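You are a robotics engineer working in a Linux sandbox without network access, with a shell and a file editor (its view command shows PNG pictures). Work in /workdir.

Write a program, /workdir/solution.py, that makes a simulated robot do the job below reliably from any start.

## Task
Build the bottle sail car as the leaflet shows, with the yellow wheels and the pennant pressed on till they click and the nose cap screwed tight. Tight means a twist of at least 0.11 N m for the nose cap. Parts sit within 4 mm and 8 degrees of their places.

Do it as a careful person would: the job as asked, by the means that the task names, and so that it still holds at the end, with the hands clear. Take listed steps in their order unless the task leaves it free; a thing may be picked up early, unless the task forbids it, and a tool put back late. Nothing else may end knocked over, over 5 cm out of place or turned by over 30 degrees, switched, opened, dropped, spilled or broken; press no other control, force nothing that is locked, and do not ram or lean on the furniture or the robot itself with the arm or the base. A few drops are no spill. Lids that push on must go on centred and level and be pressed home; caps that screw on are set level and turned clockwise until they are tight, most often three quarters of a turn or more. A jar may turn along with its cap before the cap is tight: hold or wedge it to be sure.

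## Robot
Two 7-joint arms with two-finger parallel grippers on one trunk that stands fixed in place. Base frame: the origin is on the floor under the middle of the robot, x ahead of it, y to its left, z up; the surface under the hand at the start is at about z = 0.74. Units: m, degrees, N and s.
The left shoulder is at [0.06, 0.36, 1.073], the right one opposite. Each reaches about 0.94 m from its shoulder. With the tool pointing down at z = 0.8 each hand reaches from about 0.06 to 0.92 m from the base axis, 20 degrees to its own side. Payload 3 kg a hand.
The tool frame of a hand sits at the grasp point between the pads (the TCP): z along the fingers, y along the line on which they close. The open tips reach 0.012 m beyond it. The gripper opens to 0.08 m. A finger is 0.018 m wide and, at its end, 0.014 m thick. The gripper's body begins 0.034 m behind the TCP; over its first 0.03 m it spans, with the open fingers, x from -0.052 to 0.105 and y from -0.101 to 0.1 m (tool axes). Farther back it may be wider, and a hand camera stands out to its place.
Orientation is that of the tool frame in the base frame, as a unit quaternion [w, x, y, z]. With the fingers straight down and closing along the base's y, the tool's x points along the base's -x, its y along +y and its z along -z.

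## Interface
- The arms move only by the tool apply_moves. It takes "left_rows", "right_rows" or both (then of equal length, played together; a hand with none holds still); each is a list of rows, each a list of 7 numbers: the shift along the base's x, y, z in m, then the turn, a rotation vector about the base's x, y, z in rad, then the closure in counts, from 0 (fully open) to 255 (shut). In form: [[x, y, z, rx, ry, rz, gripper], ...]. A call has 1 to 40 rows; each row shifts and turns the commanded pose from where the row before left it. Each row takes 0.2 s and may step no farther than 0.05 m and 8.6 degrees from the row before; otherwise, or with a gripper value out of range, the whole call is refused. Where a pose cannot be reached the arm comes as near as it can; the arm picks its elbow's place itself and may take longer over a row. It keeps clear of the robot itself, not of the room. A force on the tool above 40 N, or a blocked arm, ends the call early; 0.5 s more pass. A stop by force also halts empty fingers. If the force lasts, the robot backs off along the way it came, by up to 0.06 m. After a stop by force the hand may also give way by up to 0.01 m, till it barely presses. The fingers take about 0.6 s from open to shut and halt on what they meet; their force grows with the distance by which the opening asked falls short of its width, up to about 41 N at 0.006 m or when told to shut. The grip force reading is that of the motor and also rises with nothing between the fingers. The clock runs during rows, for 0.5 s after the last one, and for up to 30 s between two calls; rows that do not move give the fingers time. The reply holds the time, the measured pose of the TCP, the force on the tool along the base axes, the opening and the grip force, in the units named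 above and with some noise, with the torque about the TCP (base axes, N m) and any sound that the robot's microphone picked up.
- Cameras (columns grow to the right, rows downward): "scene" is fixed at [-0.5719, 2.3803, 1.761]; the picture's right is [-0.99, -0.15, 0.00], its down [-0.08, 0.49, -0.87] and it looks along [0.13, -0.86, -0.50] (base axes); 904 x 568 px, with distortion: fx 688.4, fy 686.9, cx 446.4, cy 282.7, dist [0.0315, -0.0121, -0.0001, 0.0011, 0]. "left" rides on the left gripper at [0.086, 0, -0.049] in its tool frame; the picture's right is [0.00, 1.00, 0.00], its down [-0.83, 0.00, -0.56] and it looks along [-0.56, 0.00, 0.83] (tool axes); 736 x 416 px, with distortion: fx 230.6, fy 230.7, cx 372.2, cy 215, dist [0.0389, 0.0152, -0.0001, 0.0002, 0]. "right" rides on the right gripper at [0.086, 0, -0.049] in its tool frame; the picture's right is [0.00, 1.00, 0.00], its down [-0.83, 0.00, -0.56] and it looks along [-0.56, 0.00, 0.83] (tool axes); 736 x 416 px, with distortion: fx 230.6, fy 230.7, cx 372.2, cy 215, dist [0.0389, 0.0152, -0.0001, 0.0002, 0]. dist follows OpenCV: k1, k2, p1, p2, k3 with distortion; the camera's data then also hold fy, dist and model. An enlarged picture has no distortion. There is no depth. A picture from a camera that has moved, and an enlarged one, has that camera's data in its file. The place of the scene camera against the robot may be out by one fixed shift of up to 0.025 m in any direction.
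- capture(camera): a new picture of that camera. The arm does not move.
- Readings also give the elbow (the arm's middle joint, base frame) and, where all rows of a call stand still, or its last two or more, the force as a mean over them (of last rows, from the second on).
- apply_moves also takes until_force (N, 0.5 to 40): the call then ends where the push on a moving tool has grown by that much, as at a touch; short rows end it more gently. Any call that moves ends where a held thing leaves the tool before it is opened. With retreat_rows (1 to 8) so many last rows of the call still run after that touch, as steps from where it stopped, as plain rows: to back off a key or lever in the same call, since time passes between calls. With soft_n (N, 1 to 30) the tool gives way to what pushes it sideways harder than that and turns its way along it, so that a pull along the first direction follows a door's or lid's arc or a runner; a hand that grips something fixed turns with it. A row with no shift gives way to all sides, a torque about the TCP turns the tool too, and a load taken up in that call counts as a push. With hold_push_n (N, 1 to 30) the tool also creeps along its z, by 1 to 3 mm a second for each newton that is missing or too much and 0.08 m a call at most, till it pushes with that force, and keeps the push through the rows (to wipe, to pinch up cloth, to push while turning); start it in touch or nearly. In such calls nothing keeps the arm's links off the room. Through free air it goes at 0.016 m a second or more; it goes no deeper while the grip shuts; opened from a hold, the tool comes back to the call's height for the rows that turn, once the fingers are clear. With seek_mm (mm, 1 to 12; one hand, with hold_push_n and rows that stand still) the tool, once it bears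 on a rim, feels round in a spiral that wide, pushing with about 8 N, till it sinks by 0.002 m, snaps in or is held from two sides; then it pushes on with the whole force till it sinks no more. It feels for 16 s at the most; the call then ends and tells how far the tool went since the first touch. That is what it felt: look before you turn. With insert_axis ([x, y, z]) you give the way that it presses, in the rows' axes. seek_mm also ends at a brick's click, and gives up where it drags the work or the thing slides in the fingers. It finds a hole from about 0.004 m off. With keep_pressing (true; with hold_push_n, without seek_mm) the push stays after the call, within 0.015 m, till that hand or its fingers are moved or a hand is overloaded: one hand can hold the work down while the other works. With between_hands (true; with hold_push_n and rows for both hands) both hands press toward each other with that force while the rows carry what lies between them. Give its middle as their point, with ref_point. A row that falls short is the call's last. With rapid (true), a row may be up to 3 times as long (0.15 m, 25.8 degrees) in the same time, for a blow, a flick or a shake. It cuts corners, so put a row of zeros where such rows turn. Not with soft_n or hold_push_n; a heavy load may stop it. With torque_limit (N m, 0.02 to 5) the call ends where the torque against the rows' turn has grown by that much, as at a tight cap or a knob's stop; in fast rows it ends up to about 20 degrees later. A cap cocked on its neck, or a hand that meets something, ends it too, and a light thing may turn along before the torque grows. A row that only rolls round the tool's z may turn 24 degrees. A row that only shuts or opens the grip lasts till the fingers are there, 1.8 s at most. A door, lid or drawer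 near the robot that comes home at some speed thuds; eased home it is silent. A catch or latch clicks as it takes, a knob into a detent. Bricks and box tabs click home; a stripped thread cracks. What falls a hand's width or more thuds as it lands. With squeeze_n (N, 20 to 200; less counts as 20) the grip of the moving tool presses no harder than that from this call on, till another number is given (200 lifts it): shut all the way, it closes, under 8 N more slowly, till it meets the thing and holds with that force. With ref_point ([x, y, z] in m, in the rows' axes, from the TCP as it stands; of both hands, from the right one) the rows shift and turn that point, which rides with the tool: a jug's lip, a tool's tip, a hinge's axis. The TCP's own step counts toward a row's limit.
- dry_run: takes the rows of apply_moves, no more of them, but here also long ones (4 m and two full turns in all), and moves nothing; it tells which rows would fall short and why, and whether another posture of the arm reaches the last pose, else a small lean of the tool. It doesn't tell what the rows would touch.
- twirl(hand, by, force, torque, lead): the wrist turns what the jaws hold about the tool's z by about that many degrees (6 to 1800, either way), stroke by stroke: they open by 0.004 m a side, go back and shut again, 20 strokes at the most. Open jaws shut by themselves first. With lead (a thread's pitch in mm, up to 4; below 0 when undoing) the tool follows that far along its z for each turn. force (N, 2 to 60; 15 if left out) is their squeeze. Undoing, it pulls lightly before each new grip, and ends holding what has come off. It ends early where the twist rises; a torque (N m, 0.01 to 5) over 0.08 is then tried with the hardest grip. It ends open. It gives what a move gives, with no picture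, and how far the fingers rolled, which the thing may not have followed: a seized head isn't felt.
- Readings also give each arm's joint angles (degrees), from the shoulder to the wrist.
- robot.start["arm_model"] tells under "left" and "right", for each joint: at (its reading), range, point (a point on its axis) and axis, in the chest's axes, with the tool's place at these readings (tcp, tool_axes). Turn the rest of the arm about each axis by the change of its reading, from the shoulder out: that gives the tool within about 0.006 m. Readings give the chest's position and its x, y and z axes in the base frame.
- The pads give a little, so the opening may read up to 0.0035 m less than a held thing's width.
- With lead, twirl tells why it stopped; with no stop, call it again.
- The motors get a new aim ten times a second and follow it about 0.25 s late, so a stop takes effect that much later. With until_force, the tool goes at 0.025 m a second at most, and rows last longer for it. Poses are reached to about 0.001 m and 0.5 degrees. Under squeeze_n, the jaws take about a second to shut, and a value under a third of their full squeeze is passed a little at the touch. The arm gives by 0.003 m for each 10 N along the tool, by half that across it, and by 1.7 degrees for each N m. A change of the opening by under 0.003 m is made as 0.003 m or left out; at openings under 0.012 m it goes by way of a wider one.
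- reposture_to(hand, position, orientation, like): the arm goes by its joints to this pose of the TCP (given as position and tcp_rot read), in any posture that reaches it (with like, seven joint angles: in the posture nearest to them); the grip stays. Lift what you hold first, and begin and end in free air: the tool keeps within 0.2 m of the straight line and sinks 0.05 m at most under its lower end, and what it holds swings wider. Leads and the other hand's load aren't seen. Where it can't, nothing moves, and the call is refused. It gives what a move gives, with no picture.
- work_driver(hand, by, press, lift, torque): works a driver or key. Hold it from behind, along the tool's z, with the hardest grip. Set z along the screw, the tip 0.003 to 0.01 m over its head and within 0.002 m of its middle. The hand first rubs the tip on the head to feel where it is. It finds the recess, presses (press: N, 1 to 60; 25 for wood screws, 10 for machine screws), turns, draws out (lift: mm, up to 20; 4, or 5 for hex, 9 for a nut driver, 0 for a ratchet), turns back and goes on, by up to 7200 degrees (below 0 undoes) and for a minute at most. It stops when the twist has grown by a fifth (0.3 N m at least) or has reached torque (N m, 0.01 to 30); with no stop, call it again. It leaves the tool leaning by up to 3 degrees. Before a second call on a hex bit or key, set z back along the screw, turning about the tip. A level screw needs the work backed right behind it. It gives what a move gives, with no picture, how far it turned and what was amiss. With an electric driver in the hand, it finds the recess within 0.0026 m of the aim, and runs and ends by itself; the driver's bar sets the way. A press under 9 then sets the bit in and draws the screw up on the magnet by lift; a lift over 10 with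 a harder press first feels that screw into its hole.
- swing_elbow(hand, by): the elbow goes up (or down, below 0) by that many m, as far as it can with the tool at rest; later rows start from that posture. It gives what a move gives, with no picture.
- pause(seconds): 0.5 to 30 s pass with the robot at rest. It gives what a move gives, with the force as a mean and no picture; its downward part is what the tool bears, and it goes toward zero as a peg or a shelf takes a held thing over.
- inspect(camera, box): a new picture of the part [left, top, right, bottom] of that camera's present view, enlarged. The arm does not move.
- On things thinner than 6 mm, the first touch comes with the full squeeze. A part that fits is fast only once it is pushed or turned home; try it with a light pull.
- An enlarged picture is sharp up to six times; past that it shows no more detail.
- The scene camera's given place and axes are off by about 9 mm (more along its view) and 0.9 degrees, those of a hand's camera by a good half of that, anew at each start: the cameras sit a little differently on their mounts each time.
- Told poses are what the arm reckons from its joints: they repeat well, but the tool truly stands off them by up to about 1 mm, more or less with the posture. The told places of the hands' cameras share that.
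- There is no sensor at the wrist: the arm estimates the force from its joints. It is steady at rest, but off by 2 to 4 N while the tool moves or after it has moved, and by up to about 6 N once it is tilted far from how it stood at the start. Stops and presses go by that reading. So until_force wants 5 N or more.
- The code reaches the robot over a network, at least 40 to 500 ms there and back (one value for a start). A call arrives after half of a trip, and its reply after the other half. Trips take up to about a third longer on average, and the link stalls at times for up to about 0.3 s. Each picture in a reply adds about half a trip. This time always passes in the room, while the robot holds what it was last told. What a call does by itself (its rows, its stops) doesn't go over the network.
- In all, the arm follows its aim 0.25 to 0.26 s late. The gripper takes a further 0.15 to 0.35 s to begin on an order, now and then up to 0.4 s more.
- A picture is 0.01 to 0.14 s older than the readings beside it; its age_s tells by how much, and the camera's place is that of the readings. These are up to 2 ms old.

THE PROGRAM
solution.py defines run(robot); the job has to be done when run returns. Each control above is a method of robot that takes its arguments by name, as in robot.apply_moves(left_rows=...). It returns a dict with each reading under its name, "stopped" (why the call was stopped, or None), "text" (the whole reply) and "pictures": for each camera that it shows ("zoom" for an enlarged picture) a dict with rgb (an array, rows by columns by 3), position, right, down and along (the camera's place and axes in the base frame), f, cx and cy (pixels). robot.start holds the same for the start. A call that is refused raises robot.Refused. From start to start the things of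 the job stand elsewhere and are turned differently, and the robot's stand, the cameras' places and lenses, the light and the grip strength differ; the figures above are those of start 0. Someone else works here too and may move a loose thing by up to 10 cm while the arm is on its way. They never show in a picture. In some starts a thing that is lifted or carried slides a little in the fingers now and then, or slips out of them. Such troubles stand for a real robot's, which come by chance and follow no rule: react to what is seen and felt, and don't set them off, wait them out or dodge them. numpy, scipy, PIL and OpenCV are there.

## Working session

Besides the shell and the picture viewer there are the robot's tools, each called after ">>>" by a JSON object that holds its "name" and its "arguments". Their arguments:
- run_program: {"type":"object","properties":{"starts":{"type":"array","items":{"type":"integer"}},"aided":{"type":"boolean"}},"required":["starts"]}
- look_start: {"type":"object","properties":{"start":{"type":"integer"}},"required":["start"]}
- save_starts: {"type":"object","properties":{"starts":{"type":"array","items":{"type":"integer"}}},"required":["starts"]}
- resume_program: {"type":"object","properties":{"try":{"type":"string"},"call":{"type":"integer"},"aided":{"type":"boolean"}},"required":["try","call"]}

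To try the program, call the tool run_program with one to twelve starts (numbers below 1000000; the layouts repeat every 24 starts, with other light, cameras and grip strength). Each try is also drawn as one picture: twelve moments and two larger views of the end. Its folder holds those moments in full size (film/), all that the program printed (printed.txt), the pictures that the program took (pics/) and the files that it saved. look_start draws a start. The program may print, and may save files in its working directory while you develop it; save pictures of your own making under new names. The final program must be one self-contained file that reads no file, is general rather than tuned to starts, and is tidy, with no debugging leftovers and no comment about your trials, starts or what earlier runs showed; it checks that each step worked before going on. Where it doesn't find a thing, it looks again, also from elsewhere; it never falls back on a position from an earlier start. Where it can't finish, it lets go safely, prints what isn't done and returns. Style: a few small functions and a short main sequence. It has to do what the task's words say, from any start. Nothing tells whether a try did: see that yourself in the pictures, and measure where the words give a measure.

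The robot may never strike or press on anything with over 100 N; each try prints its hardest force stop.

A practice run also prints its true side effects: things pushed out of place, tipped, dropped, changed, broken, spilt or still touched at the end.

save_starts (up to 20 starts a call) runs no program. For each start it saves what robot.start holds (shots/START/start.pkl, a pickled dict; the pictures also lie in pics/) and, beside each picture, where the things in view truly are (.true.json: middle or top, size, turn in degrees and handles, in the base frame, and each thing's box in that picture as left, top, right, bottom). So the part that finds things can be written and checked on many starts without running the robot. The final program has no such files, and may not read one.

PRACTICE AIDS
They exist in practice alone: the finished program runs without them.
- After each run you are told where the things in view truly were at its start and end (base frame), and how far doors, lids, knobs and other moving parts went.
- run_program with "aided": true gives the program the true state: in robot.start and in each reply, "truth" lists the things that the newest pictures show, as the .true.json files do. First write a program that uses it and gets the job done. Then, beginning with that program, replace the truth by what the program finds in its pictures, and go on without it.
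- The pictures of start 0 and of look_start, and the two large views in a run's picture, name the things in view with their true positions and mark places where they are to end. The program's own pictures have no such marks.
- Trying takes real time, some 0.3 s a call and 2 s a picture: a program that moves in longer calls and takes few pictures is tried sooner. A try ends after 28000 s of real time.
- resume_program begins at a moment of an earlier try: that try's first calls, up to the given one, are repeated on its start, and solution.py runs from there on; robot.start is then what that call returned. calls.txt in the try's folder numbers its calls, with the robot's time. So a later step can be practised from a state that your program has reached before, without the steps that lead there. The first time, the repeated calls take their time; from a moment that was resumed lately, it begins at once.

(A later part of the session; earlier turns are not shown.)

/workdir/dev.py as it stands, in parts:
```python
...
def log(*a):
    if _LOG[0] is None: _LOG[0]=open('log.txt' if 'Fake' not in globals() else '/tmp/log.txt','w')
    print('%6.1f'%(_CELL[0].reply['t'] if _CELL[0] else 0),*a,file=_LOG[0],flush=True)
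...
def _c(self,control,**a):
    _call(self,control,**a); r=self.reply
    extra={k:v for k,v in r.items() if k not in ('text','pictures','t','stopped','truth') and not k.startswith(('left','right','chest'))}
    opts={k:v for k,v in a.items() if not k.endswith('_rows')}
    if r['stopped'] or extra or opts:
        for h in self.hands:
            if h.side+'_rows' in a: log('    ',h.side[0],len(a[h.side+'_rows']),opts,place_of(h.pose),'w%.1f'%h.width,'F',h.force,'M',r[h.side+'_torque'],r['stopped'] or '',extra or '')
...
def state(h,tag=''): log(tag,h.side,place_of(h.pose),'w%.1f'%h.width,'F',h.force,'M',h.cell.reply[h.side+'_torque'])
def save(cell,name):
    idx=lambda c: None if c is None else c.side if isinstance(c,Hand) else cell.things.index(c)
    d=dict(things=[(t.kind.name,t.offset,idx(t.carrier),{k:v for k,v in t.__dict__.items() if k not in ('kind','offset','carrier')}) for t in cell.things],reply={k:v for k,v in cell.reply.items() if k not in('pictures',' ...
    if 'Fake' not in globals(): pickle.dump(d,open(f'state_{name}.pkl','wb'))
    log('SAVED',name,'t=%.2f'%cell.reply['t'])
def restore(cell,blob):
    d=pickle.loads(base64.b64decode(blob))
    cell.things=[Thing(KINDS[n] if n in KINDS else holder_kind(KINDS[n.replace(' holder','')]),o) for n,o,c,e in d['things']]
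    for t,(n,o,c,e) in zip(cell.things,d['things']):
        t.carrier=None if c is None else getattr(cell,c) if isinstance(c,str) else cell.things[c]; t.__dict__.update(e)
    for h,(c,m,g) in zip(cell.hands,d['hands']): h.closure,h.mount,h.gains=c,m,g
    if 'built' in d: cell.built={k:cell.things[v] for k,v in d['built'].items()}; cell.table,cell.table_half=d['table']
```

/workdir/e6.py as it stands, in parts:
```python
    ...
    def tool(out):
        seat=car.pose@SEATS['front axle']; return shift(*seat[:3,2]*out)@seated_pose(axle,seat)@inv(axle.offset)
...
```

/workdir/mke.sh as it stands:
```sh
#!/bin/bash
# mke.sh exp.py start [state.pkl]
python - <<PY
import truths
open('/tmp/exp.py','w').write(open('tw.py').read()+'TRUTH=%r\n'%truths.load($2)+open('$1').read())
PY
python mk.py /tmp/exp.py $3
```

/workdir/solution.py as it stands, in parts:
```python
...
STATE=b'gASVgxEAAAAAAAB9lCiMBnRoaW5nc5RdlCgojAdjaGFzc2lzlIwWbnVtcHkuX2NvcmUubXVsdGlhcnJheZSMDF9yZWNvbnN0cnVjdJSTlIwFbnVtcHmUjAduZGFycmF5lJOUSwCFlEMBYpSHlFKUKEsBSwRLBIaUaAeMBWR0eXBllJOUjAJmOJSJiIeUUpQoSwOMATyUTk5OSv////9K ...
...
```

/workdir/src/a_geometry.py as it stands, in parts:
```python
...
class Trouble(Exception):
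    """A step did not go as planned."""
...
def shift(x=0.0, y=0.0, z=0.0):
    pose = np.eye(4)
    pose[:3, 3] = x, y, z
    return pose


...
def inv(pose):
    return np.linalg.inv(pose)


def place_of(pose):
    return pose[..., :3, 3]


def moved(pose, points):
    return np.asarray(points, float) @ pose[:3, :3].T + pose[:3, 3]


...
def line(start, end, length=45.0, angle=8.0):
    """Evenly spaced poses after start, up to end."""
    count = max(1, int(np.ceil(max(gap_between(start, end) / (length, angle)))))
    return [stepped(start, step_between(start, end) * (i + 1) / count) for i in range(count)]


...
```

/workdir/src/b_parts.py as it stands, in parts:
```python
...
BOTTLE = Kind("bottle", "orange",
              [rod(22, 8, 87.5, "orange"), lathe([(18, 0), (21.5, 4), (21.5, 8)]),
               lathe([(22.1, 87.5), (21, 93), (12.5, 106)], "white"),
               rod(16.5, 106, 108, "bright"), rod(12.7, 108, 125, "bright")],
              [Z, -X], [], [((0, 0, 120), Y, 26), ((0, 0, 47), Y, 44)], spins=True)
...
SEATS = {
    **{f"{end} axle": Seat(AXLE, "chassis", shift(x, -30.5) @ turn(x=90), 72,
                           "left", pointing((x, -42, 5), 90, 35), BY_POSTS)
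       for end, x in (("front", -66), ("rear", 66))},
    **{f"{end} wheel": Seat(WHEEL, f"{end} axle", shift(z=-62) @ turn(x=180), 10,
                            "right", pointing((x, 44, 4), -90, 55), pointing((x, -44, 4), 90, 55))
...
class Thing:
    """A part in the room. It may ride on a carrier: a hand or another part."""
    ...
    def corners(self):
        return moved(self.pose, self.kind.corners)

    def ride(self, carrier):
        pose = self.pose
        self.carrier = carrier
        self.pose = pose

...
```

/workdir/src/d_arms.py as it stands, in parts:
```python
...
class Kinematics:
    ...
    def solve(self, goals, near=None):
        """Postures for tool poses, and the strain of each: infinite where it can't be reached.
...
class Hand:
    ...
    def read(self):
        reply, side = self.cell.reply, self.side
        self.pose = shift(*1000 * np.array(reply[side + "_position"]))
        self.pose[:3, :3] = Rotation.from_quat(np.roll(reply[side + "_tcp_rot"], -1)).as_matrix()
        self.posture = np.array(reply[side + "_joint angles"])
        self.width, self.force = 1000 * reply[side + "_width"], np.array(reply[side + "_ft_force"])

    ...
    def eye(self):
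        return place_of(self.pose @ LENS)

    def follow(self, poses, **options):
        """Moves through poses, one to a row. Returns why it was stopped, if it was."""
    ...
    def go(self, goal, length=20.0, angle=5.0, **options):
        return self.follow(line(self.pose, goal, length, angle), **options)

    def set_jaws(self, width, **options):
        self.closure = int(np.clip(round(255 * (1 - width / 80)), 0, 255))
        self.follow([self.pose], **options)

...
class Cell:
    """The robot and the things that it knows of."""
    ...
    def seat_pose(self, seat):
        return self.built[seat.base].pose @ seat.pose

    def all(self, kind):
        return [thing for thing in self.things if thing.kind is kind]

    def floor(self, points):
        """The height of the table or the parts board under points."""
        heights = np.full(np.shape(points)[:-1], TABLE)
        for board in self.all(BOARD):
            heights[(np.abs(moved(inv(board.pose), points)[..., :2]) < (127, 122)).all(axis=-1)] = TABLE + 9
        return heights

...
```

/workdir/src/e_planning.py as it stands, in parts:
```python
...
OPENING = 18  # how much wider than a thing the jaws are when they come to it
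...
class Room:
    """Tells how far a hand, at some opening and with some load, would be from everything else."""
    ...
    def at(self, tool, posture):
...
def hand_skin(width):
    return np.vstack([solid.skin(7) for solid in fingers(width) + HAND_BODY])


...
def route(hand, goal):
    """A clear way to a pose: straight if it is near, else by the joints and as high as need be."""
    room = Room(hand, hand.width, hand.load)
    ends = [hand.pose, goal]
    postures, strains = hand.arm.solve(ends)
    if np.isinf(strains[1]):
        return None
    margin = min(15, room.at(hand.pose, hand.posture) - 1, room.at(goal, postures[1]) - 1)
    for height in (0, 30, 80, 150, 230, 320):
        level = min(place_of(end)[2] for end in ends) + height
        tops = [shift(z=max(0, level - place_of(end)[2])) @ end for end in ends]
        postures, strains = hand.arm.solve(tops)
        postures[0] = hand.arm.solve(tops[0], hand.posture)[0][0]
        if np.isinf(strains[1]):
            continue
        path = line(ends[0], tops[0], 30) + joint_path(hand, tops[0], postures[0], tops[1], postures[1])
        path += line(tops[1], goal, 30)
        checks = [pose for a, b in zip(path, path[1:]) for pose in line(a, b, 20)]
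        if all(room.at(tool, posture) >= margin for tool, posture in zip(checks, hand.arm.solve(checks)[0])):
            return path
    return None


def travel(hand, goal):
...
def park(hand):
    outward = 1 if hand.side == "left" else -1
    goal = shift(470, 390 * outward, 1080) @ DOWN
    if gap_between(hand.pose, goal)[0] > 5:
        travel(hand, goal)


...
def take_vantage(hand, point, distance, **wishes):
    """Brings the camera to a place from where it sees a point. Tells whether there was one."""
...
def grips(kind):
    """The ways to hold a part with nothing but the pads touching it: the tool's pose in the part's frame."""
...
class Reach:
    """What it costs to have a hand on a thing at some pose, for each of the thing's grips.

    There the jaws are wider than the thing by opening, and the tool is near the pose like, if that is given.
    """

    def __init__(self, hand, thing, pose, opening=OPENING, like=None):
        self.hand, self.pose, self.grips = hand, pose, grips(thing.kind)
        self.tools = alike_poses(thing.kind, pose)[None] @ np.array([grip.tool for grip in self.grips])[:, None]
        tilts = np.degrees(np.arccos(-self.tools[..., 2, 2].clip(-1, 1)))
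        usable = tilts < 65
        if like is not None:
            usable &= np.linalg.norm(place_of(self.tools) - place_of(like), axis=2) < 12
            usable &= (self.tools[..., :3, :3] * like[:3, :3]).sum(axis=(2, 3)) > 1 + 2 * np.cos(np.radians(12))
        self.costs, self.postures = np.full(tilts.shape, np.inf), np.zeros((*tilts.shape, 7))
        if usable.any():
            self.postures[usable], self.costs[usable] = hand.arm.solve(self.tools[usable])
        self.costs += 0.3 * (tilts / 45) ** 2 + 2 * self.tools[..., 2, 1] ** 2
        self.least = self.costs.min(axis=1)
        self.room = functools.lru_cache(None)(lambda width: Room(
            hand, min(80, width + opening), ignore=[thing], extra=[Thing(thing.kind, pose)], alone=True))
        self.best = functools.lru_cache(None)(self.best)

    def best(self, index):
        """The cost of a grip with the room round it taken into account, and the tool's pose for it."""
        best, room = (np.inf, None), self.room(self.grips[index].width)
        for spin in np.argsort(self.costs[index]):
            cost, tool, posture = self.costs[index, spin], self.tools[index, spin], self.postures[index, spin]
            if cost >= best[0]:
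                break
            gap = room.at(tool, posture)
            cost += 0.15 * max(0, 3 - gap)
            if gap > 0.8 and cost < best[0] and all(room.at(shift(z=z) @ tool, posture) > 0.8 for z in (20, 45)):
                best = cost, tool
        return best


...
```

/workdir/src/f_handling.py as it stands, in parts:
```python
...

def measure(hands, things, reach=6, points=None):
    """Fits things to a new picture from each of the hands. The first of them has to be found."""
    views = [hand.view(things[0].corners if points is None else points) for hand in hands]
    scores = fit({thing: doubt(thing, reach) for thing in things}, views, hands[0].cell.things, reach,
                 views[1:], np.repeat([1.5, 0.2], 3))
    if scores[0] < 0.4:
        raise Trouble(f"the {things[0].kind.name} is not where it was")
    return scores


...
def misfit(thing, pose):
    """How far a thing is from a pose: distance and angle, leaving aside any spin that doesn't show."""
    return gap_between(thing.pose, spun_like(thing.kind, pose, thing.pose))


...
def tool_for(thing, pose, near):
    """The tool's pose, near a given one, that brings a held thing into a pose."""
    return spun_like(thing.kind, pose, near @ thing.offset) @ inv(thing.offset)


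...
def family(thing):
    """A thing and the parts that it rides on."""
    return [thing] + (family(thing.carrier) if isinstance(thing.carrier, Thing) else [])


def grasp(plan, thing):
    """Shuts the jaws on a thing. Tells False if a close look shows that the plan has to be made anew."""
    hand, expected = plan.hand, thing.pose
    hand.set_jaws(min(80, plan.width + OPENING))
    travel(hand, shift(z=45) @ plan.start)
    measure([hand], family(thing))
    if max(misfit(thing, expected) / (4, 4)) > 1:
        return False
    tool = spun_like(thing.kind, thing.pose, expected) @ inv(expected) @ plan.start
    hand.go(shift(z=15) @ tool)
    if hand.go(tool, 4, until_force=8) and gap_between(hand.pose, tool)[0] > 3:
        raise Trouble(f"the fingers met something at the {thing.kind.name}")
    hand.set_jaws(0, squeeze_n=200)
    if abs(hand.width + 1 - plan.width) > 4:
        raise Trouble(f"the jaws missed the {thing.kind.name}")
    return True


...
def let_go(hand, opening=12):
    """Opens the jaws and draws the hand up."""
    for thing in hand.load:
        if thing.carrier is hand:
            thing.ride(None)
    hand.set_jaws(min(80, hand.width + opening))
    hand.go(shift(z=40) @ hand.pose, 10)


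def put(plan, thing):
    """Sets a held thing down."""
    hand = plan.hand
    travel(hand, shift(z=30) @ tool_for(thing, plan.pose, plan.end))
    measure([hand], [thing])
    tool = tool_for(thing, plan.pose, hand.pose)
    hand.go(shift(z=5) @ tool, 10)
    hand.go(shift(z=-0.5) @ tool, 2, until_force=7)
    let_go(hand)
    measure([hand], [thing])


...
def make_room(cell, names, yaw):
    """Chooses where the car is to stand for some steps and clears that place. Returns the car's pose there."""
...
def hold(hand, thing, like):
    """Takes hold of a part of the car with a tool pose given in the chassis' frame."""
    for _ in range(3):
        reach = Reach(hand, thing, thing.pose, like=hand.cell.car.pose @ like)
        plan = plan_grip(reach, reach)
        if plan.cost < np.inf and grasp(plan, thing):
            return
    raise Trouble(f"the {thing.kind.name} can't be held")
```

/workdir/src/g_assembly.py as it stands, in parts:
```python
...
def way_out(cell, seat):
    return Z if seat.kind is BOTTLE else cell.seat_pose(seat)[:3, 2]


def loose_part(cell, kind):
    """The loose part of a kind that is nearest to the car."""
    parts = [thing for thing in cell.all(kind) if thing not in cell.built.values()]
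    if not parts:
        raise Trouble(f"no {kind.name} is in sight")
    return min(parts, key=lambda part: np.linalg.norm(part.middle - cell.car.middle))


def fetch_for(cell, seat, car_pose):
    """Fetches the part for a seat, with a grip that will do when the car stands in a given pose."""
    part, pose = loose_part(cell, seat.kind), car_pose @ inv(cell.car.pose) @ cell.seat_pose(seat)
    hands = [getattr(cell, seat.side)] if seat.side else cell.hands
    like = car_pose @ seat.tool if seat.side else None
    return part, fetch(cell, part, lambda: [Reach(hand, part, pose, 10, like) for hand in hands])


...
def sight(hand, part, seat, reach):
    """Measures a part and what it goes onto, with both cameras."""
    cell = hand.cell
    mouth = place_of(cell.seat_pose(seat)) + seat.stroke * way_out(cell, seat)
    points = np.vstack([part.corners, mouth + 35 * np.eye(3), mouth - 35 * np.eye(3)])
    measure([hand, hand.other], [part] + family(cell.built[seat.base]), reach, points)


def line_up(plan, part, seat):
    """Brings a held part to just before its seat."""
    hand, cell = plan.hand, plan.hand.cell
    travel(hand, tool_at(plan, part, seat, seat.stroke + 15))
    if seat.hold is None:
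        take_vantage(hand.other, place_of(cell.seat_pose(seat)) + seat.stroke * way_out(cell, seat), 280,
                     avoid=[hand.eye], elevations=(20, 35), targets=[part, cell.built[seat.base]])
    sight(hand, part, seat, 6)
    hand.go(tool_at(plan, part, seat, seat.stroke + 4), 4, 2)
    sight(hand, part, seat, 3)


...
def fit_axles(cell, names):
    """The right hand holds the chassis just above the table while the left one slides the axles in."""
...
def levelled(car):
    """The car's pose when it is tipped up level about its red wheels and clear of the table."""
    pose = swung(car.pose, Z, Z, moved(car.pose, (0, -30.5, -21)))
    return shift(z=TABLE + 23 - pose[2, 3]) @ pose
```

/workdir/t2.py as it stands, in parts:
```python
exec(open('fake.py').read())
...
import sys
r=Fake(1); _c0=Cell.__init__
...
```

View /tmp/m.png

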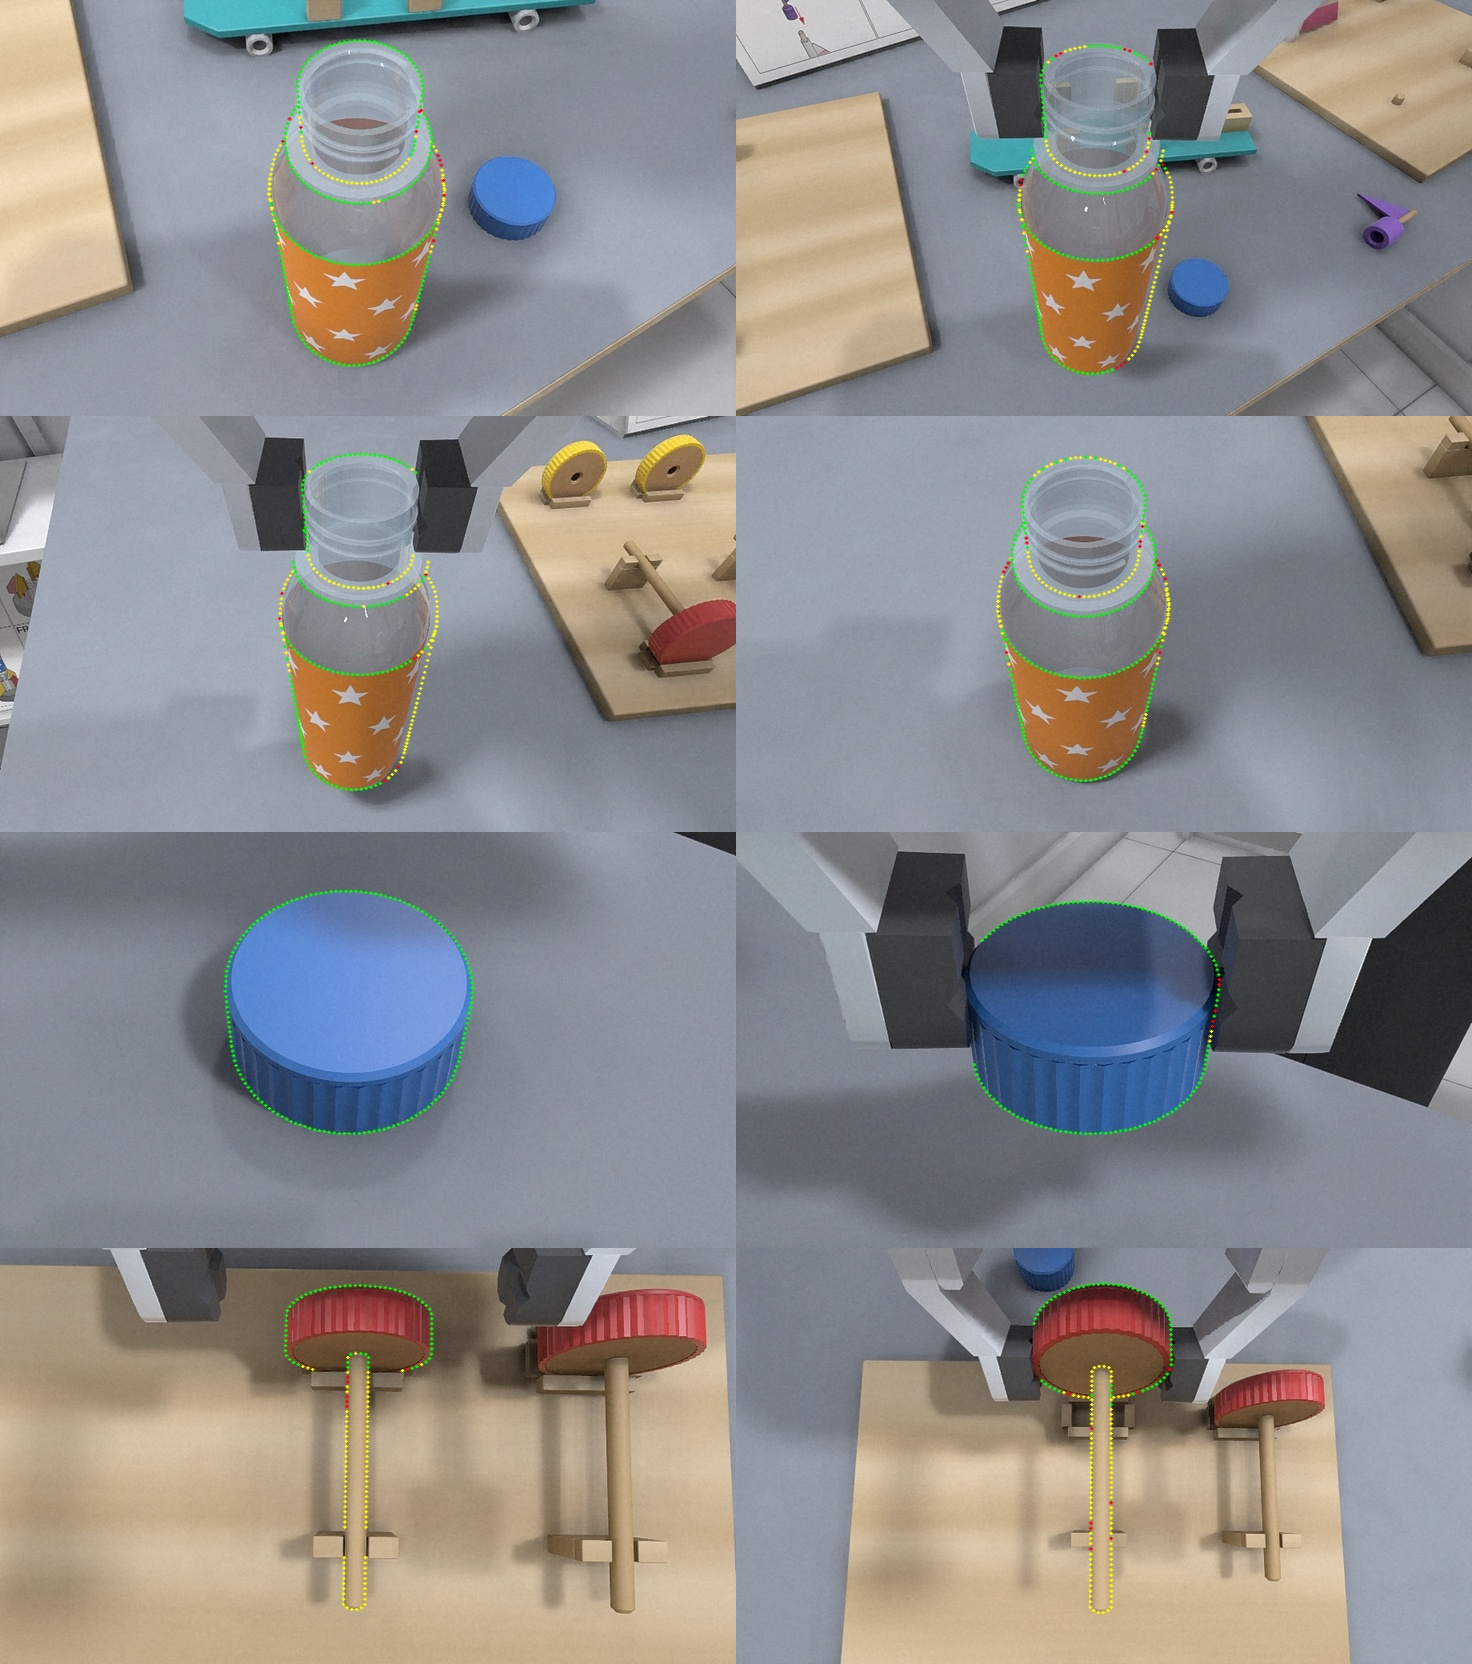

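```bash
cd /workdir && python - <<'EOF'
import re
def sub(f,a,b,n=1):
    s=open(f).read(); assert s.count(a)>=1,(f,a); open(f,'w').write(s.replace(a,b) if n==0 else s.replace(a,b,n))
P='src/e_planning.py'
sub(P,'''    There the jaws are wider than the thing by opening, and the tool is near the pose like, if that is given.
    """

    def __init__(self, hand, thing, pose, opening=OPENING, like=None):
        self.hand, self.pose, self.grips = hand, pose, grips(thing.kind)
''','''    There the jaws are wider than the thing by opening, and the tool is near the pose like, if that is given.
    The empty hand comes and goes along its fingers, the thing along way. The car may by then be in car_pose.
    """

    def __init__(self, hand, thing, pose, opening=OPENING, like=None, way=Z, car_pose=None):
        self.hand, self.pose, self.way, self.grips = hand, pose, way, grips(thing.kind)
        car = [] if car_pose is None else list(hand.cell.built.values())
        extra = [Thing(thing.kind, pose)] + [Thing(each.kind, car_pose @ inv(car[0].pose) @ each.pose) for each in car]
''')
sub(P,'''        self.room = functools.lru_cache(None)(lambda width: Room(
            hand, min(80, width + opening), ignore=[thing], extra=[Thing(thing.kind, pose)], alone=True))
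''','''        self.room = functools.lru_cache(None)(lambda width: Room(
            hand, min(80, width + opening), ignore=[thing] + car, extra=extra, alone=True))
''')
sub(P,'''            if gap > 0.8 and cost < best[0] and all(room.at(shift(z=z) @ tool, posture) > 0.8 for z in (20, 45)):
''','''            ways = (shift(*out * way) @ tool for way in (self.way, -tool[:3, 2]) for out in (10, 25, 45))
            if gap > 0.8 and cost < best[0] and all(room.at(pose, posture) > 0.8 for pose in ways):
''')
sub(P,'''    margin = min(15, room.at(hand.pose, hand.posture) - 1, room.at(goal, postures[1]) - 1)
''','''    gaps = np.array([room.at(hand.pose, hand.posture), room.at(goal, postures[1])]) - 1
''')
sub(P,'''        checks = [pose for a, b in zip(path, path[1:]) for pose in line(a, b, 20)]
        if all(room.at(tool, posture) >= margin for tool, posture in zip(checks, hand.arm.solve(checks)[0])):
''','''        checks = np.array([pose for a, b in zip(path, path[1:]) for pose in line(a, b, 20)])
        aways = np.linalg.norm(checks[:, None, :2, 3] - np.array(ends)[:, :2, 3], axis=2)
        margins = (gaps + 0.15 * (aways - 20).clip(0)).min(axis=1).clip(max=22)
        if all(room.at(*check) >= margin for *check, margin in zip(checks, hand.arm.solve(checks)[0], margins)):
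''')
H='src/f_handling.py'
sub(H,'''def measure(hands, things, reach=6, points=None):
    """Fits things to a new picture from each of the hands. The first of them has to be found."""''','''def measure(hands, things, reach=6, points=None, needed=1):
    """Fits things to a new picture from each of the hands. So many of them as are needed have to be found."""''')
sub(H,'''    if scores[0] < 0.4:
        raise Trouble(f"the {things[0].kind.name} is not where it was")
    return scores
''','''    for thing, score in zip(things[:needed], scores):
        if score < 0.4:
            raise Trouble(f"the {thing.kind.name} is not where it was")
''')
sub(H,"    travel(hand, shift(z=45) @ plan.start)\n","    travel(hand, plan.start @ shift(z=-45))\n")
sub(H,"    hand.go(shift(z=15) @ tool)\n","    hand.go(tool @ shift(z=-20))\n")
sub(H,"    hand.set_jaws(0, squeeze_n=200)\n","    hand.set_jaws(0, squeeze_n=20 if thing.kind is BOTTLE else 200)\n")
sub(H,'''"""Opens the jaws and draws the hand up."""''','''"""Opens the jaws and draws the hand back."""''')
sub(H,"    hand.go(shift(z=40) @ hand.pose, 10)\n","    hand.go(hand.pose @ shift(z=-45), 10)\n")
sub(H,'''    tool = tool_for(thing, plan.pose, hand.pose)
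''','''    tool = tool_for(thing, plan.pose, hand.pose)
    tips = moved(tool, hand_skin(round(hand.width)))
    tool[2, 3] += max(0, 2 - (tips[:, 2] - hand.cell.floor(tips)).min())
''')
sub(H,'''        reach = Reach(hand, thing, thing.pose, like=hand.cell.car.pose @ like)
''','''        tool = hand.cell.car.pose @ like
        reach = Reach(hand, thing, thing.pose, like=tool, way=-tool[:3, 2])
''')
G='src/g_assembly.py'
sub(G,'''    part, pose = loose_part(cell, seat.kind), car_pose @ inv(cell.car.pose) @ cell.seat_pose(seat)
''','''    part, motion = loose_part(cell, seat.kind), car_pose @ inv(cell.car.pose)
    pose, way = motion @ cell.seat_pose(seat), motion[:3, :3] @ way_out(cell, seat)
''')
sub(G,"Reach(hand, part, pose, 10, like) for","Reach(hand, part, pose, 10, like, way, car_pose) for")
sub(G,'''def loose_part(cell, kind):''','''def mouth_of(cell, seat):
    """Where a part first meets its seat."""
    return place_of(cell.seat_pose(seat)) + (seat.stroke + seat.kind.corners[:, 2].min()) * way_out(cell, seat)


def loose_part(cell, kind):''')
sub(G,'''    mouth = place_of(cell.seat_pose(seat)) + seat.stroke * way_out(cell, seat)
    points = np.vstack([part.corners, mouth + 35 * np.eye(3), mouth - 35 * np.eye(3)])
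    measure([hand, hand.other], [part] + family(cell.built[seat.base]), reach, points)
''','''    points = np.vstack([part.corners, mouth_of(cell, seat) + 35 * np.r_[np.eye(3), -np.eye(3)]])
    measure([hand, hand.other], [part] + family(cell.built[seat.base]), reach, points, needed=2)
''')
sub(G,'''        take_vantage(hand.other, place_of(cell.seat_pose(seat)) + seat.stroke * way_out(cell, seat), 280,
                     avoid=[hand.eye], elevations=(20, 35), targets=[part, cell.built[seat.base]])
''','''        take_vantage(hand.other, mouth_of(cell, seat), 280, avoid=[hand.eye], elevations=(20, 35),
                     targets=[part, cell.built[seat.base]])
''')
sub('dev.py',"    if r['stopped'] or extra or opts:\n","    if 'click' in r.get('text','') or 'crack' in r.get('text','') or 'thud' in r.get('text',''): log('TEXT',r['text'][-300:].replace('\\n',' | '))\n    if r['stopped'] or extra or opts:\n")
EOF
cat > e9.py <<'EOF'
def run(robot):
    cell=Cell(robot); L,R=cell.hands; restore(cell,STATE); car=cell.car
    make_room(cell, [name for name in SEATS if "axle" in name or "wheel" in name], 180); save(cell,'cleared')
    fit_axles(cell,['front axle','rear axle']); park(R); save(cell,'down')
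    seat=SEATS['rear wheel']; axle=cell.built[seat.base]
    wheel,plan=fetch_for(cell,seat,levelled(car))
    park(R); save(cell,'wheel')
    hold(L,axle,seat.hold); car.ride(L)
    L.go(levelled(car)@inv(car.offset),3,2); measure([L],[axle,car]); state(L,'level')
    line_up(plan,wheel,seat); save(cell,'lined')
    way=way_out(cell,seat)
    for i in range(26):
        R.follow([shift(*-1.5*way)@R.pose]*3); log('push',i,'out %.1f'%((place_of(wheel.pose)-place_of(cell.seat_pose(seat)))@way),'F %.1f %.1f'%(R.force@way,L.force@way),R.force,L.force,place_of(L.pose))
        if abs(R.force@way)>32: break
    sight(R,wheel,seat,4); log(misfit(wheel,cell.seat_pose(seat))); save(cell,'pressed')
EOF
./mke.sh e9.py 1 runs/012_start1/state_calib.pkl && timeout 500 python t2.py; cut -c1-250 /tmp/log.txt | grep -v "^ *[0-9.]*      [lr] " | tail -40
```

```text
60.07550883293152
 276.4 let_go left 10
 283.6 put plan(right c=1.18 w=64 at [687. -18. 776.] z[-0.3  0.6 -0.8] x[-0.4  0.7  0.6] -> [643. -29. 806.] z[ 0.2  0.6 -0.8] x[0.2 0.7 0.6]) chassis
 288.6 let_go right
 297.2 fetch  yellow wheel 
 297.2 plan_regrip  yellow wheel  []
 297.2   -> plan(left c=2.97 w=42 at [799. 266. 770.] z[ 0. -0. -1.] x[ 1.  -0.1  0. ] -> [ 590. -105.  761.] z[ 0.  0. -1.] x[-0.5  0.9  0. ]) (7.2s)
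 297.2 grasp plan(left c=2.97 w=42 at [799. 266. 770.] z[ 0. -0. -1.] x[ 1.  -0.1  0. ] -> [ 590. -105.  761.] z[ 0.  0. -1.] x[-0.5  0.9  0. ]) yellow wheel
 311.0 put plan(left c=2.97 w=42 at [799. 266. 770.] z[ 0. -0. -1.] x[ 1.  -0.1  0. ] -> [ 590. -105.  761.] z[ 0.  0. -1.] x[-0.5  0.9  0. ]) yellow wheel
 320.2 let_go left
 328.2 grasp plan(right c=2.35 w=42 at [ 585. -100.  766.] z[ 0.5 -0.6 -0.6] x[ 0.1 -0.7  0.7] -> [566. -22. 769.] z[ 0.2  0.7 -0.6] x[0.2 0.6 0.8]) yellow wheel
 345.6 hold left axle pose[ 66. -44.   4.] h90
 345.6 grasp plan(left c=0.96 w=42 at [585.  51. 761.] z[-0.2 -0.6 -0.8] x[-0.2 -0.8  0.6] -> [585.  51. 761.] z[-0.2 -0.6 -0.8] x[-0.2 -0.8  0.6]) axle
 357.2 level left [586.8  56.3 763. ] w41.0 F [-0.9 -1.9 -0.3] M [0.32, -0.01, 0.2]
 365.2 push 0 out 12.5 F 0.2 2.1 [-0.2 -0.2 -2.3] [-0.9 -1.9 -0.3] [586.8  56.3 763. ]
 366.6 push 1 out 11.0 F 0.2 2.1 [-0.2 -0.2 -2.3] [-0.9 -1.9 -0.3] [586.8  56.3 763. ]
 368.0 push 2 out 9.5 F 0.2 2.1 [-0.2 -0.2 -2.3] [-0.9 -1.9 -0.3] [586.8  56.3 763. ]
 369.4 push 3 out 8.0 F 0.2 2.1 [-0.2 -0.2 -2.3] [-0.9 -1.9 -0.3] [586.8  56.3 763. ]
 370.8 push 4 out 6.5 F 0.2 2.1 [-0.2 -0.2 -2.3] [-0.9 -1.9 -0.3] [586.8  56.3 763. ]
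 372.2 push 5 out 5.0 F 0.2 2.1 [-0.2 -0.2 -2.3] [-0.9 -1.9 -0.3] [586.8  56.3 763. ]
 373.6 push 6 out 3.5 F 0.2 2.1 [-0.2 -0.2 -2.3] [-0.9 -1.9 -0.3] [586.8  56.3 763. ]
 375.0 push 7 out 2.0 F 0.2 2.1 [-0.2 -0.2 -2.3] [-0.9 -1.9 -0.3] [586.8  56.3 763. ]
 376.4 push 8 out 0.5 F 0.2 2.1 [-0.2 -0.2 -2.3] [-0.9 -1.9 -0.3] [586.8  56.3 763. ]
 377.8 push 9 out -1.0 F 0.2 2.1 [-0.2 -0.2 -2.3] [-0.9 -1.9 -0.3] [586.8  56.3 763. ]
 379.2 push 10 out -2.5 F 0.2 2.1 [-0.2 -0.2 -2.3] [-0.9 -1.9 -0.3] [586.8  56.3 763. ]
 380.6 push 11 out -4.0 F 0.2 2.1 [-0.2 -0.2 -2.3] [-0.9 -1.9 -0.3] [586.8  56.3 763. ]
 382.0 push 12 out -5.5 F 0.2 2.1 [-0.2 -0.2 -2.3] [-0.9 -1.9 -0.3] [586.8  56.3 763. ]
 383.4 push 13 out -7.0 F 0.2 2.1 [-0.2 -0.2 -2.3] [-0.9 -1.9 -0.3] [586.8  56.3 763. ]
 384.8 push 14 out -8.5 F 0.2 2.1 [-0.2 -0.2 -2.3] [-0.9 -1.9 -0.3] [586.8  56.3 763. ]
 386.2 push 15 out -10.0 F 0.2 2.1 [-0.2 -0.2 -2.3] [-0.9 -1.9 -0.3] [586.8  56.3 763. ]
 387.6 push 16 out -11.5 F 0.2 2.1 [-0.2 -0.2 -2.3] [-0.9 -1.9 -0.3] [586.8  56.3 763. ]
 389.0 push 17 out -13.0 F 0.2 2.1 [-0.2 -0.2 -2.3] [-0.9 -1.9 -0.3] [586.8  56.3 763. ]
 390.4 push 18 out -14.5 F 0.2 2.1 [-0.2 -0.2 -2.3] [-0.9 -1.9 -0.3] [586.8  56.3 763. ]
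 391.8 push 19 out -16.0 F 0.2 2.1 [-0.2 -0.2 -2.3] [-0.9 -1.9 -0.3] [586.8  56.3 763. ]
 393.2 push 20 out -17.5 F 0.2 2.1 [-0.2 -0.2 -2.3] [-0.9 -1.9 -0.3] [586.8  56.3 763. ]
 394.6 push 21 out -19.0 F 0.2 2.1 [-0.2 -0.2 -2.3] [-0.9 -1.9 -0.3] [586.8  56.3 763. ]
 396.0 push 22 out -20.5 F 0.2 2.1 [-0.2 -0.2 -2.3] [-0.9 -1.9 -0.3] [586.8  56.3 763. ]
 397.4 push 23 out -22.0 F 0.2 2.1 [-0.2 -0.2 -2.3] [-0.9 -1.9 -0.3] [586.8  56.3 763. ]
 398.8 push 24 out -23.5 F 0.2 2.1 [-0.2 -0.2 -2.3] [-0.9 -1.9 -0.3] [586.8  56.3 763. ]
 400.2 push 25 out -25.0 F 0.2 2.1 [-0.2 -0.2 -2.3] [-0.9 -1.9 -0.3] [586.8  56.3 763. ]
 400.2 [25.  0.]
```

>>> {"name": "resume_program", "arguments": {"try": "012_start1", "call": 26}}

```text
start 1: the program crashed; ended at 507 s after 166 calls; force stops 0; side effects: none; picture: runs/015_start1/film.png
truly, at the start (base frame, m): car chassis middle [0.685, 0.002, 0.762], turned -112.0 degrees; wheel axle middle [0.688, 0.356, 0.77], turned -98.0 degrees; wheel axle middle [0.677, 0.282, 0.77], turned -98.0 degrees; body bottle middle [0.547, 0.1, 0.802], turned -83.0 degrees; sail mast middle [0.752, -0.371, 0.837], turned -87.0 degrees; striped sail middle [0.733, -0.253, 0.794], turned -87.0 degrees; tail fin middle [0.623, -0.356, 0.774], turned -87.0 degrees; cap wheel middle [0.81, 0.34, 0.77], turned -98.0 degrees; cap wheel middle [0.799, 0.266, 0.77], turned -98.0 degrees; nose cap middle [0.555, 0.021, 0.746], turned 124.0 degrees; mast pennant middle [0.543, -0.118, 0.745], turned 3.0 degrees; sail car first parts board middle [0.73, 0.274, 0.756], turned -98.0 degrees; sail car second parts board middle [0.675, -0.295, 0.757], turned -87.0 degrees; leaflet middle [1.009, 0.022, 0.873], turned -84.0 degrees
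truly, at the end (base frame, m): car chassis middle [0.638, -0.004, 0.768], turned 165.0 degrees; wheel axle middle [0.575, 0.017, 0.753], turned 167.0 degrees; wheel axle middle [0.703, -0.016, 0.753], turned 167.0 degrees; body bottle middle [0.635, 0.557, 0.802], turned -68.0 degrees; sail mast middle [0.754, -0.372, 0.836], turned -87.0 degrees; striped sail middle [0.732, -0.255, 0.794], turned -87.0 degrees; tail fin middle [0.623, -0.36, 0.774], turned -87.0 degrees; cap wheel middle [0.81, 0.34, 0.77], turned -98.0 degrees; cap wheel middle [0.594, -0.099, 0.761], turned 29.0 degrees; nose cap middle [0.545, 0.271, 0.746], turned 110.0 degrees; mast pennant middle [0.602, -0.275, 0.754], turned -109.0 degrees; sail car second parts board middle [0.675, -0.297, 0.757], turned -87.0 degrees; sail car first parts board middle [0.73, 0.274, 0.756], turned -98.0 degrees; leaflet middle [1.009, 0.022, 0.873], turned -84.0 degrees
Traceback (most recent call last):
  File "solution.py", line 1347, in run
    wheel,plan=fetch_for(cell,seat,levelled(car))
               ~~~~~~~~~^^^^^^^^^^^^^^^^^^^^^^^^^
  File "solution.py", line 1168, in fetch_for
    return part, fetch(cell, part, lambda: [Reach(hand, part, pose, 10, like, way, car_pose) for hand in hands])
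                 ~~~~~^^^^^^^^^^^^^^^^^^^^^^^^^^^^^^^^^^^^^^^^^^^^^^^^^^^^^^^^^^^^^^^^^^^^^^^^^^^^^^^^^^^^^^^^^^
  File "solution.py", line 1298, in g
    try: r=f(*a,**k)
           ~^^^^^^^^
  File "solution.py", line 1114, in fetch
    raise Trouble(f"no grip on the {thing.kind.name} serves")
<run_path>.Trouble: no grip on the yellow wheel serves
```

```bash
cd /workdir; sed -n '/SAVED cleared/,$p' runs/015_start1/log.txt | cut -c1-260
```

```text
 205.9 SAVED cleared t=205.90
 205.9 plan_work_place  [   ] 180
 205.9   -> [pose[640.   0. 761.] h165  []] (4.4s)
 205.9 fetch  chassis 
 205.9 plan_regrip  chassis  []
 205.9   -> plan(right c=1.54 w=22 at [668. -44. 773.] z[ 0. -0. -1.] x[-0.4 -0.9 -0. ] -> [622. -25. 773.] z[-0. -0. -1.] x[-0.9 -0.5  0. ]) (4.2s)
 205.9 grasp plan(right c=1.54 w=22 at [668. -44. 773.] z[ 0. -0. -1.] x[-0.4 -0.9 -0. ] -> [622. -25. 773.] z[-0. -0. -1.] x[-0.9 -0.5  0. ]) chassis
 224.9   fit#14 (0.1s) chassis 0.98 d=[-0.4 -0.7  0.1  0.   0.1  0. ]
 228.9      r 6 {'until_force': 8} [667.6 -44.9 772.1] w40.2 F [-1.2 -0.1  0.5] M [0.1, -0.17, -0.06]  
 230.4      r 1 {'squeeze_n': 200} [667.7 -44.8 772.3] w21.8 F [-1.2 -0.2  0.6] M [0.1, -0.14, -0.07]  
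 232.2   fit#15 (0.1s) chassis 0.96 d=[ 0.9  0.3  0.2  0.3 -0.1  0.2]
 232.2 put plan(right c=1.54 w=22 at [668. -44. 773.] z[ 0. -0. -1.] x[-0.4 -0.9 -0. ] -> [622. -25. 773.] z[-0. -0. -1.] x[-0.9 -0.5  0. ]) chassis
 236.1   fit#16 (0.1s) chassis 0.97 d=[-0.1  0.1  0.1  0.1  0.1 -0. ]
 239.7      r 3 {'until_force': 7} [621.5 -23.6 772.9] w21.8 F [-0.1  0.8 -0.7] M [0.01, 0.11, 0.01]  
 239.7 let_go right
 243.1   fit#17 (0.1s) chassis 0.99 d=[ 0.1 -0.3 -0.6  0.  -0.  -0.1]
 243.1 grasp plan(right c=1.18 w=64 at [687. -18. 776.] z[-0.3  0.6 -0.8] x[-0.4  0.7  0.6] -> [643. -29. 806.] z[ 0.2  0.6 -0.8] x[0.2 0.7 0.6]) chassis
 250.3   fit#18 (0.1s) chassis 0.99 d=[-0.5  1.3  0.1 -0.1 -0.2 -0.1]
 254.1      r 5 {'until_force': 8} [686.2 -16.8 776.8] w80.0 F [-2.  -1.6 -1.4] M [0.35, -0.07, -0.26]  
 256.1      r 1 {'squeeze_n': 200} [685.9 -16.7 776.8] w63.6 F [-3.3 -0.1 -1.2] M [0.06, -0.21, -0.46]  
 258.0   fit#19 (0.1s) chassis 0.99 d=[-0.   0.3  0.3  0.1  0.   0. ]
 262.0 fetch  axle 
 262.0 grasp plan(left c=0.98 w=42 at [641. 287. 770.] z[ 0.5 -0.1 -0.9] x[ 0.9 -0.1  0.5] -> [714.  18. 777.] z[-0.1 -0.5 -0.9] x[-0.2 -0.8  0.5]) axle
 271.3   fit#20 (0.1s) axle 0.78 d=[-0.8 -1.2 -0.6  1.1  6.  -0.3]
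 271.3 grasp plan(left c=0.66 w=42 at [641. 286. 770.] z[ 0.4 -0.1 -0.9] x[ 0.9 -0.1  0.4] -> [714.  18. 777.] z[-0.1 -0.5 -0.9] x[-0.2 -0.8  0.5]) axle
 275.8   fit#21 (0.1s) axle 0.82 d=[ 1.1 -0.2  0.1  0.3 -4.7 -0.1]
 275.8 grasp plan(left c=0.89 w=42 at [642. 286. 770.] z[ 0.5 -0.1 -0.9] x[ 0.9 -0.1  0.5] -> [714.  18. 777.] z[-0.1 -0.5 -0.9] x[-0.2 -0.8  0.5]) axle
 280.2   fit#22 (0.1s) axle 0.81 d=[ 0.3  0.   0.2  0.1 -1.2  0. ]
 284.4      l 6 {'until_force': 8} [642.2 284.9 770.1] w60.5 F [ 1.  -1.8  1.1] M [0.31, 0.13, 0.05]  
 286.3      l 1 {'squeeze_n': 200} [642.2 284.7 770.3] w41.3 F [ 1.  -2.   1.1] M [0.33, 0.11, 0.07]  
 288.2   fit#23 (0.1s) axle 0.86 d=[ 0.2 -1.7  1.4  0.2  0.7  1.5]
 301.8   fit#24 (0.4s) axle 0.90 d=[ 1.  -1.1  0.1 -0.1 -0.   0. ] chassis 1.00 d=[-1.7 -1.7  0.7 -0.2  0.3 -0. ]
 305.2   fit#25 (0.5s) axle 0.96 d=[-0.1  0.6 -0.2 -0.1 -0.2  0. ] chassis 1.00 d=[ 0.2  0.1 -0.2 -0.1 -0.1 -0.1]
 309.5      l 9 {'until_force': 6} [729.4  82.8 775.5] w41.3 F [ 0.2 -0.2 -2.5] M [0.42, 0.1, 0.27]  
 314.1      l 18 {'until_force': 7} [712.   14.6 775.5] w41.3 F [-0.5  1.3 -0.3] M [0.32, -0.06, 0.12]  
 314.1   fit#26 (0.4s) axle 0.96 d=[-0.4 -0.5  0.5  0.7 -0.6 -0.1] chassis 1.00 d=[-0.4 -0.   0.3  0.1  0.1  0.2]
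 314.1 let_go left 10
 318.8 fetch  axle 
 318.8 grasp plan(left c=1.10 w=42 at [652. 361. 770.] z[ 0.5 -0.1 -0.9] x[ 0.9 -0.1  0.5] -> [584.  51. 777.] z[-0.1 -0.5 -0.9] x[-0.2 -0.8  0.5]) axle
 332.2   fit#27 (0.1s) axle 0.84 d=[ 0.  -1.  -0.5  1.1  1.8 -0.3]
 336.3      l 5 {'until_force': 8} [651.7 359.1 770.5] w60.1 F [ 1.1 -1.3 -0.2] M [0.01, 0.0, 0.22]  
 338.4      l 1 {'squeeze_n': 200} [651.7 359.6 770.3] w41.0 F [ 1.  -0.8 -0.8] M [-0.01, 0.01, 0.17]  
 340.2   fit#28 (0.1s) axle 0.84 d=[ 0.3 -2.1  1.1 -0.1 -2.2  0.6]
 353.4   fit#29 (0.4s) axle 0.96 d=[ 1.6 -0.7  0.   0.2  0.2 -0.3] chassis 0.97 d=[ 1.   2.   3.2  4.6 -1.7  0. ]
 356.6   fit#30 (0.3s) axle 0.93 d=[ 0.1 -0.6 -0.3  0.  -0.   0. ] chassis 0.97 d=[ 0.2 -0.2 -0.3  0.1  0.  -0.1]
 360.6      l 9 {'until_force': 6} [603.1 118.2 787.2] w41.0 F [-0.8 -1.  -0.6] M [0.17, 0.19, -0.01]  
 364.9      l 17 {'until_force': 7} [584.5  53.9 782.4] w41.0 F [-0.8 -0.2 -1.2] M [0.17, -0.07, 0.31]  
 364.9   fit#31 (0.5s) axle 0.75 d=[-0.3  0.8  0.4  0.4 -0.7 -0.1] chassis 0.97 d=[-0.1  0.3 -0.1  0.1 -0.  -0.1]
 364.9 let_go left 10
 374.1 put plan(right c=1.18 w=64 at [687. -18. 776.] z[-0.3  0.6 -0.8] x[-0.4  0.7  0.6] -> [643. -29. 806.] z[ 0.2  0.6 -0.8] x[0.2 0.7 0.6]) chassis
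 376.6   fit#32 (0.1s) chassis 0.96 d=[ 1.7  2.  -1.2  0.1  0.   0.1]
 380.2      r 3 {'until_force': 7} [640.5 -35.2 776.5] w63.6 F [-4.5 -0.5 -0.6] M [0.42, -0.53, -0.5]  
 380.2 let_go right
 383.6   fit#33 (0.1s) chassis 0.97 d=[-0.2  0.2 -0.3 -0.7  0.1  0.2]
 389.7 SAVED down t=389.70
 389.7 fetch  yellow wheel 
 389.7 plan_regrip  yellow wheel  []
 389.7   -> plan(left c=2.96 w=42 at [799. 266. 770.] z[ 0. -0. -1.] x[ 1.  -0.1  0. ] -> [ 590. -105.  761.] z[ 0.  0. -1.] x[-0.5  0.9  0. ]) (5.1s)
 389.7 grasp plan(left c=2.96 w=42 at [799. 266. 770.] z[ 0. -0. -1.] x[ 1.  -0.1  0. ] -> [ 590. -105.  761.] z[ 0.  0. -1.] x[-0.5  0.9  0. ]) yellow wheel
 404.2   fit#34 (0.1s) yellow wheel 1.00 d=[ 0.8 -1.7 -0.6  1.  -0.4 -0.2]
 408.2      l 6 {'until_force': 8} [799.3 264.9 769.1] w60.1 F [ 0.6 -0.8  0.5] M [0.12, -0.05, 0.0]  
 410.2      l 1 {'squeeze_n': 200} [799.2 265.  769.1] w41.0 F [ 0.5 -0.7  0.5] M [0.11, -0.07, 0.01]  
 412.1   fit#35 (0.1s) yellow wheel 0.86 d=[-1.6 -0.1 -1.8  1.6 10.4  0.6]
 412.1 put plan(left c=2.96 w=42 at [799. 266. 770.] z[ 0. -0. -1.] x[ 1.  -0.1  0. ] -> [ 590. -105.  761.] z[ 0.  0. -1.] x[-0.5  0.9  0. ]) yellow wheel
 419.7   fit#36 (0.1s) yellow wheel 0.82 d=[-1.4 -0.2  1.2 -1.5 -2.7 -0.1]
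 423.3      l 3 {'until_force': 7} [ 591.  -104.9  762.3] w41.0 F [-0.9 -0.5  0. ] M [0.05, 0.08, -0.19]  
 423.3 let_go left
 426.6   fit#37 (0.1s) yellow wheel 1.00 d=[ 2.8  6.   0.4  0.3  0.4 -0.6]
 433.9 grasp plan(right c=2.28 w=42 at [589. -94. 767.] z[ 0.5 -0.6 -0.6] x[ 0.1 -0.7  0.7] -> [566. -22. 769.] z[ 0.2  0.7 -0.6] x[0.2 0.6 0.8]) yellow wheel
 440.8   fit#38 (0.1s) yellow wheel 0.76 d=[ 2.7 -2.4  0.3 -4.9 -2.4 -1.3]
 440.8 plan_regrip  yellow wheel  []
 440.8   -> plan(left c=2.90 w=42 at [ 596. -101.  761.] z[ 0.  -0.1 -1. ] x[-0.5  0.9 -0.1] -> [ 590. -105.  761.] z[ 0.  0. -1.] x[-0.5  0.9  0. ]) (4.7s)
 452.0 grasp plan(left c=2.90 w=42 at [ 596. -101.  761.] z[ 0.  -0.1 -1. ] x[-0.5  0.9 -0.1] -> [ 590. -105.  761.] z[ 0.  0. -1.] x[-0.5  0.9  0. ]) yellow wheel
 458.8   fit#39 (0.1s) yellow wheel 1.00 d=[-2.6  2.3 -0.6  4.1  3.7  1. ]
 466.0 grasp plan(right c=2.32 w=42 at [589. -94. 766.] z[ 0.5 -0.6 -0.6] x[ 0.1 -0.7  0.7] -> [566. -22. 769.] z[ 0.2  0.7 -0.6] x[0.2 0.6 0.8]) yellow wheel
 472.6   fit#40 (0.1s) yellow wheel 0.71 d=[ 2.5 -2.5  0.6 -4.6 -2.8 -1.1]
 472.6 plan_regrip  yellow wheel  []
 472.6   -> plan(left c=2.90 w=42 at [ 596. -101.  761.] z[ 0.  -0.1 -1. ] x[-0.5  0.9 -0.1] -> [ 590. -105.  761.] z[ 0.  0. -1.] x[-0.5  0.9  0. ]) (6.3s)
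 486.0 grasp plan(left c=2.90 w=42 at [ 596. -101.  761.] z[ 0.  -0.1 -1. ] x[-0.5  0.9 -0.1] -> [ 590. -105.  761.] z[ 0.  0. -1.] x[-0.5  0.9  0. ]) yellow wheel
 492.6   fit#41 (0.1s) yellow wheel 1.00 d=[-2.6  2.6 -0.5  4.2  3.6  1.1]
 499.9 grasp plan(right c=2.29 w=42 at [589. -94. 766.] z[ 0.5 -0.6 -0.6] x[ 0.1 -0.7  0.7] -> [566. -22. 769.] z[ 0.2  0.7 -0.6] x[0.2 0.6 0.8]) yellow wheel
 506.4   fit#42 (0.1s) yellow wheel 0.73 d=[ 2.4 -2.4  0.6 -4.4 -2.9 -1.1]
 506.4 fetch TROUBLE no grip on the yellow wheel serves
```

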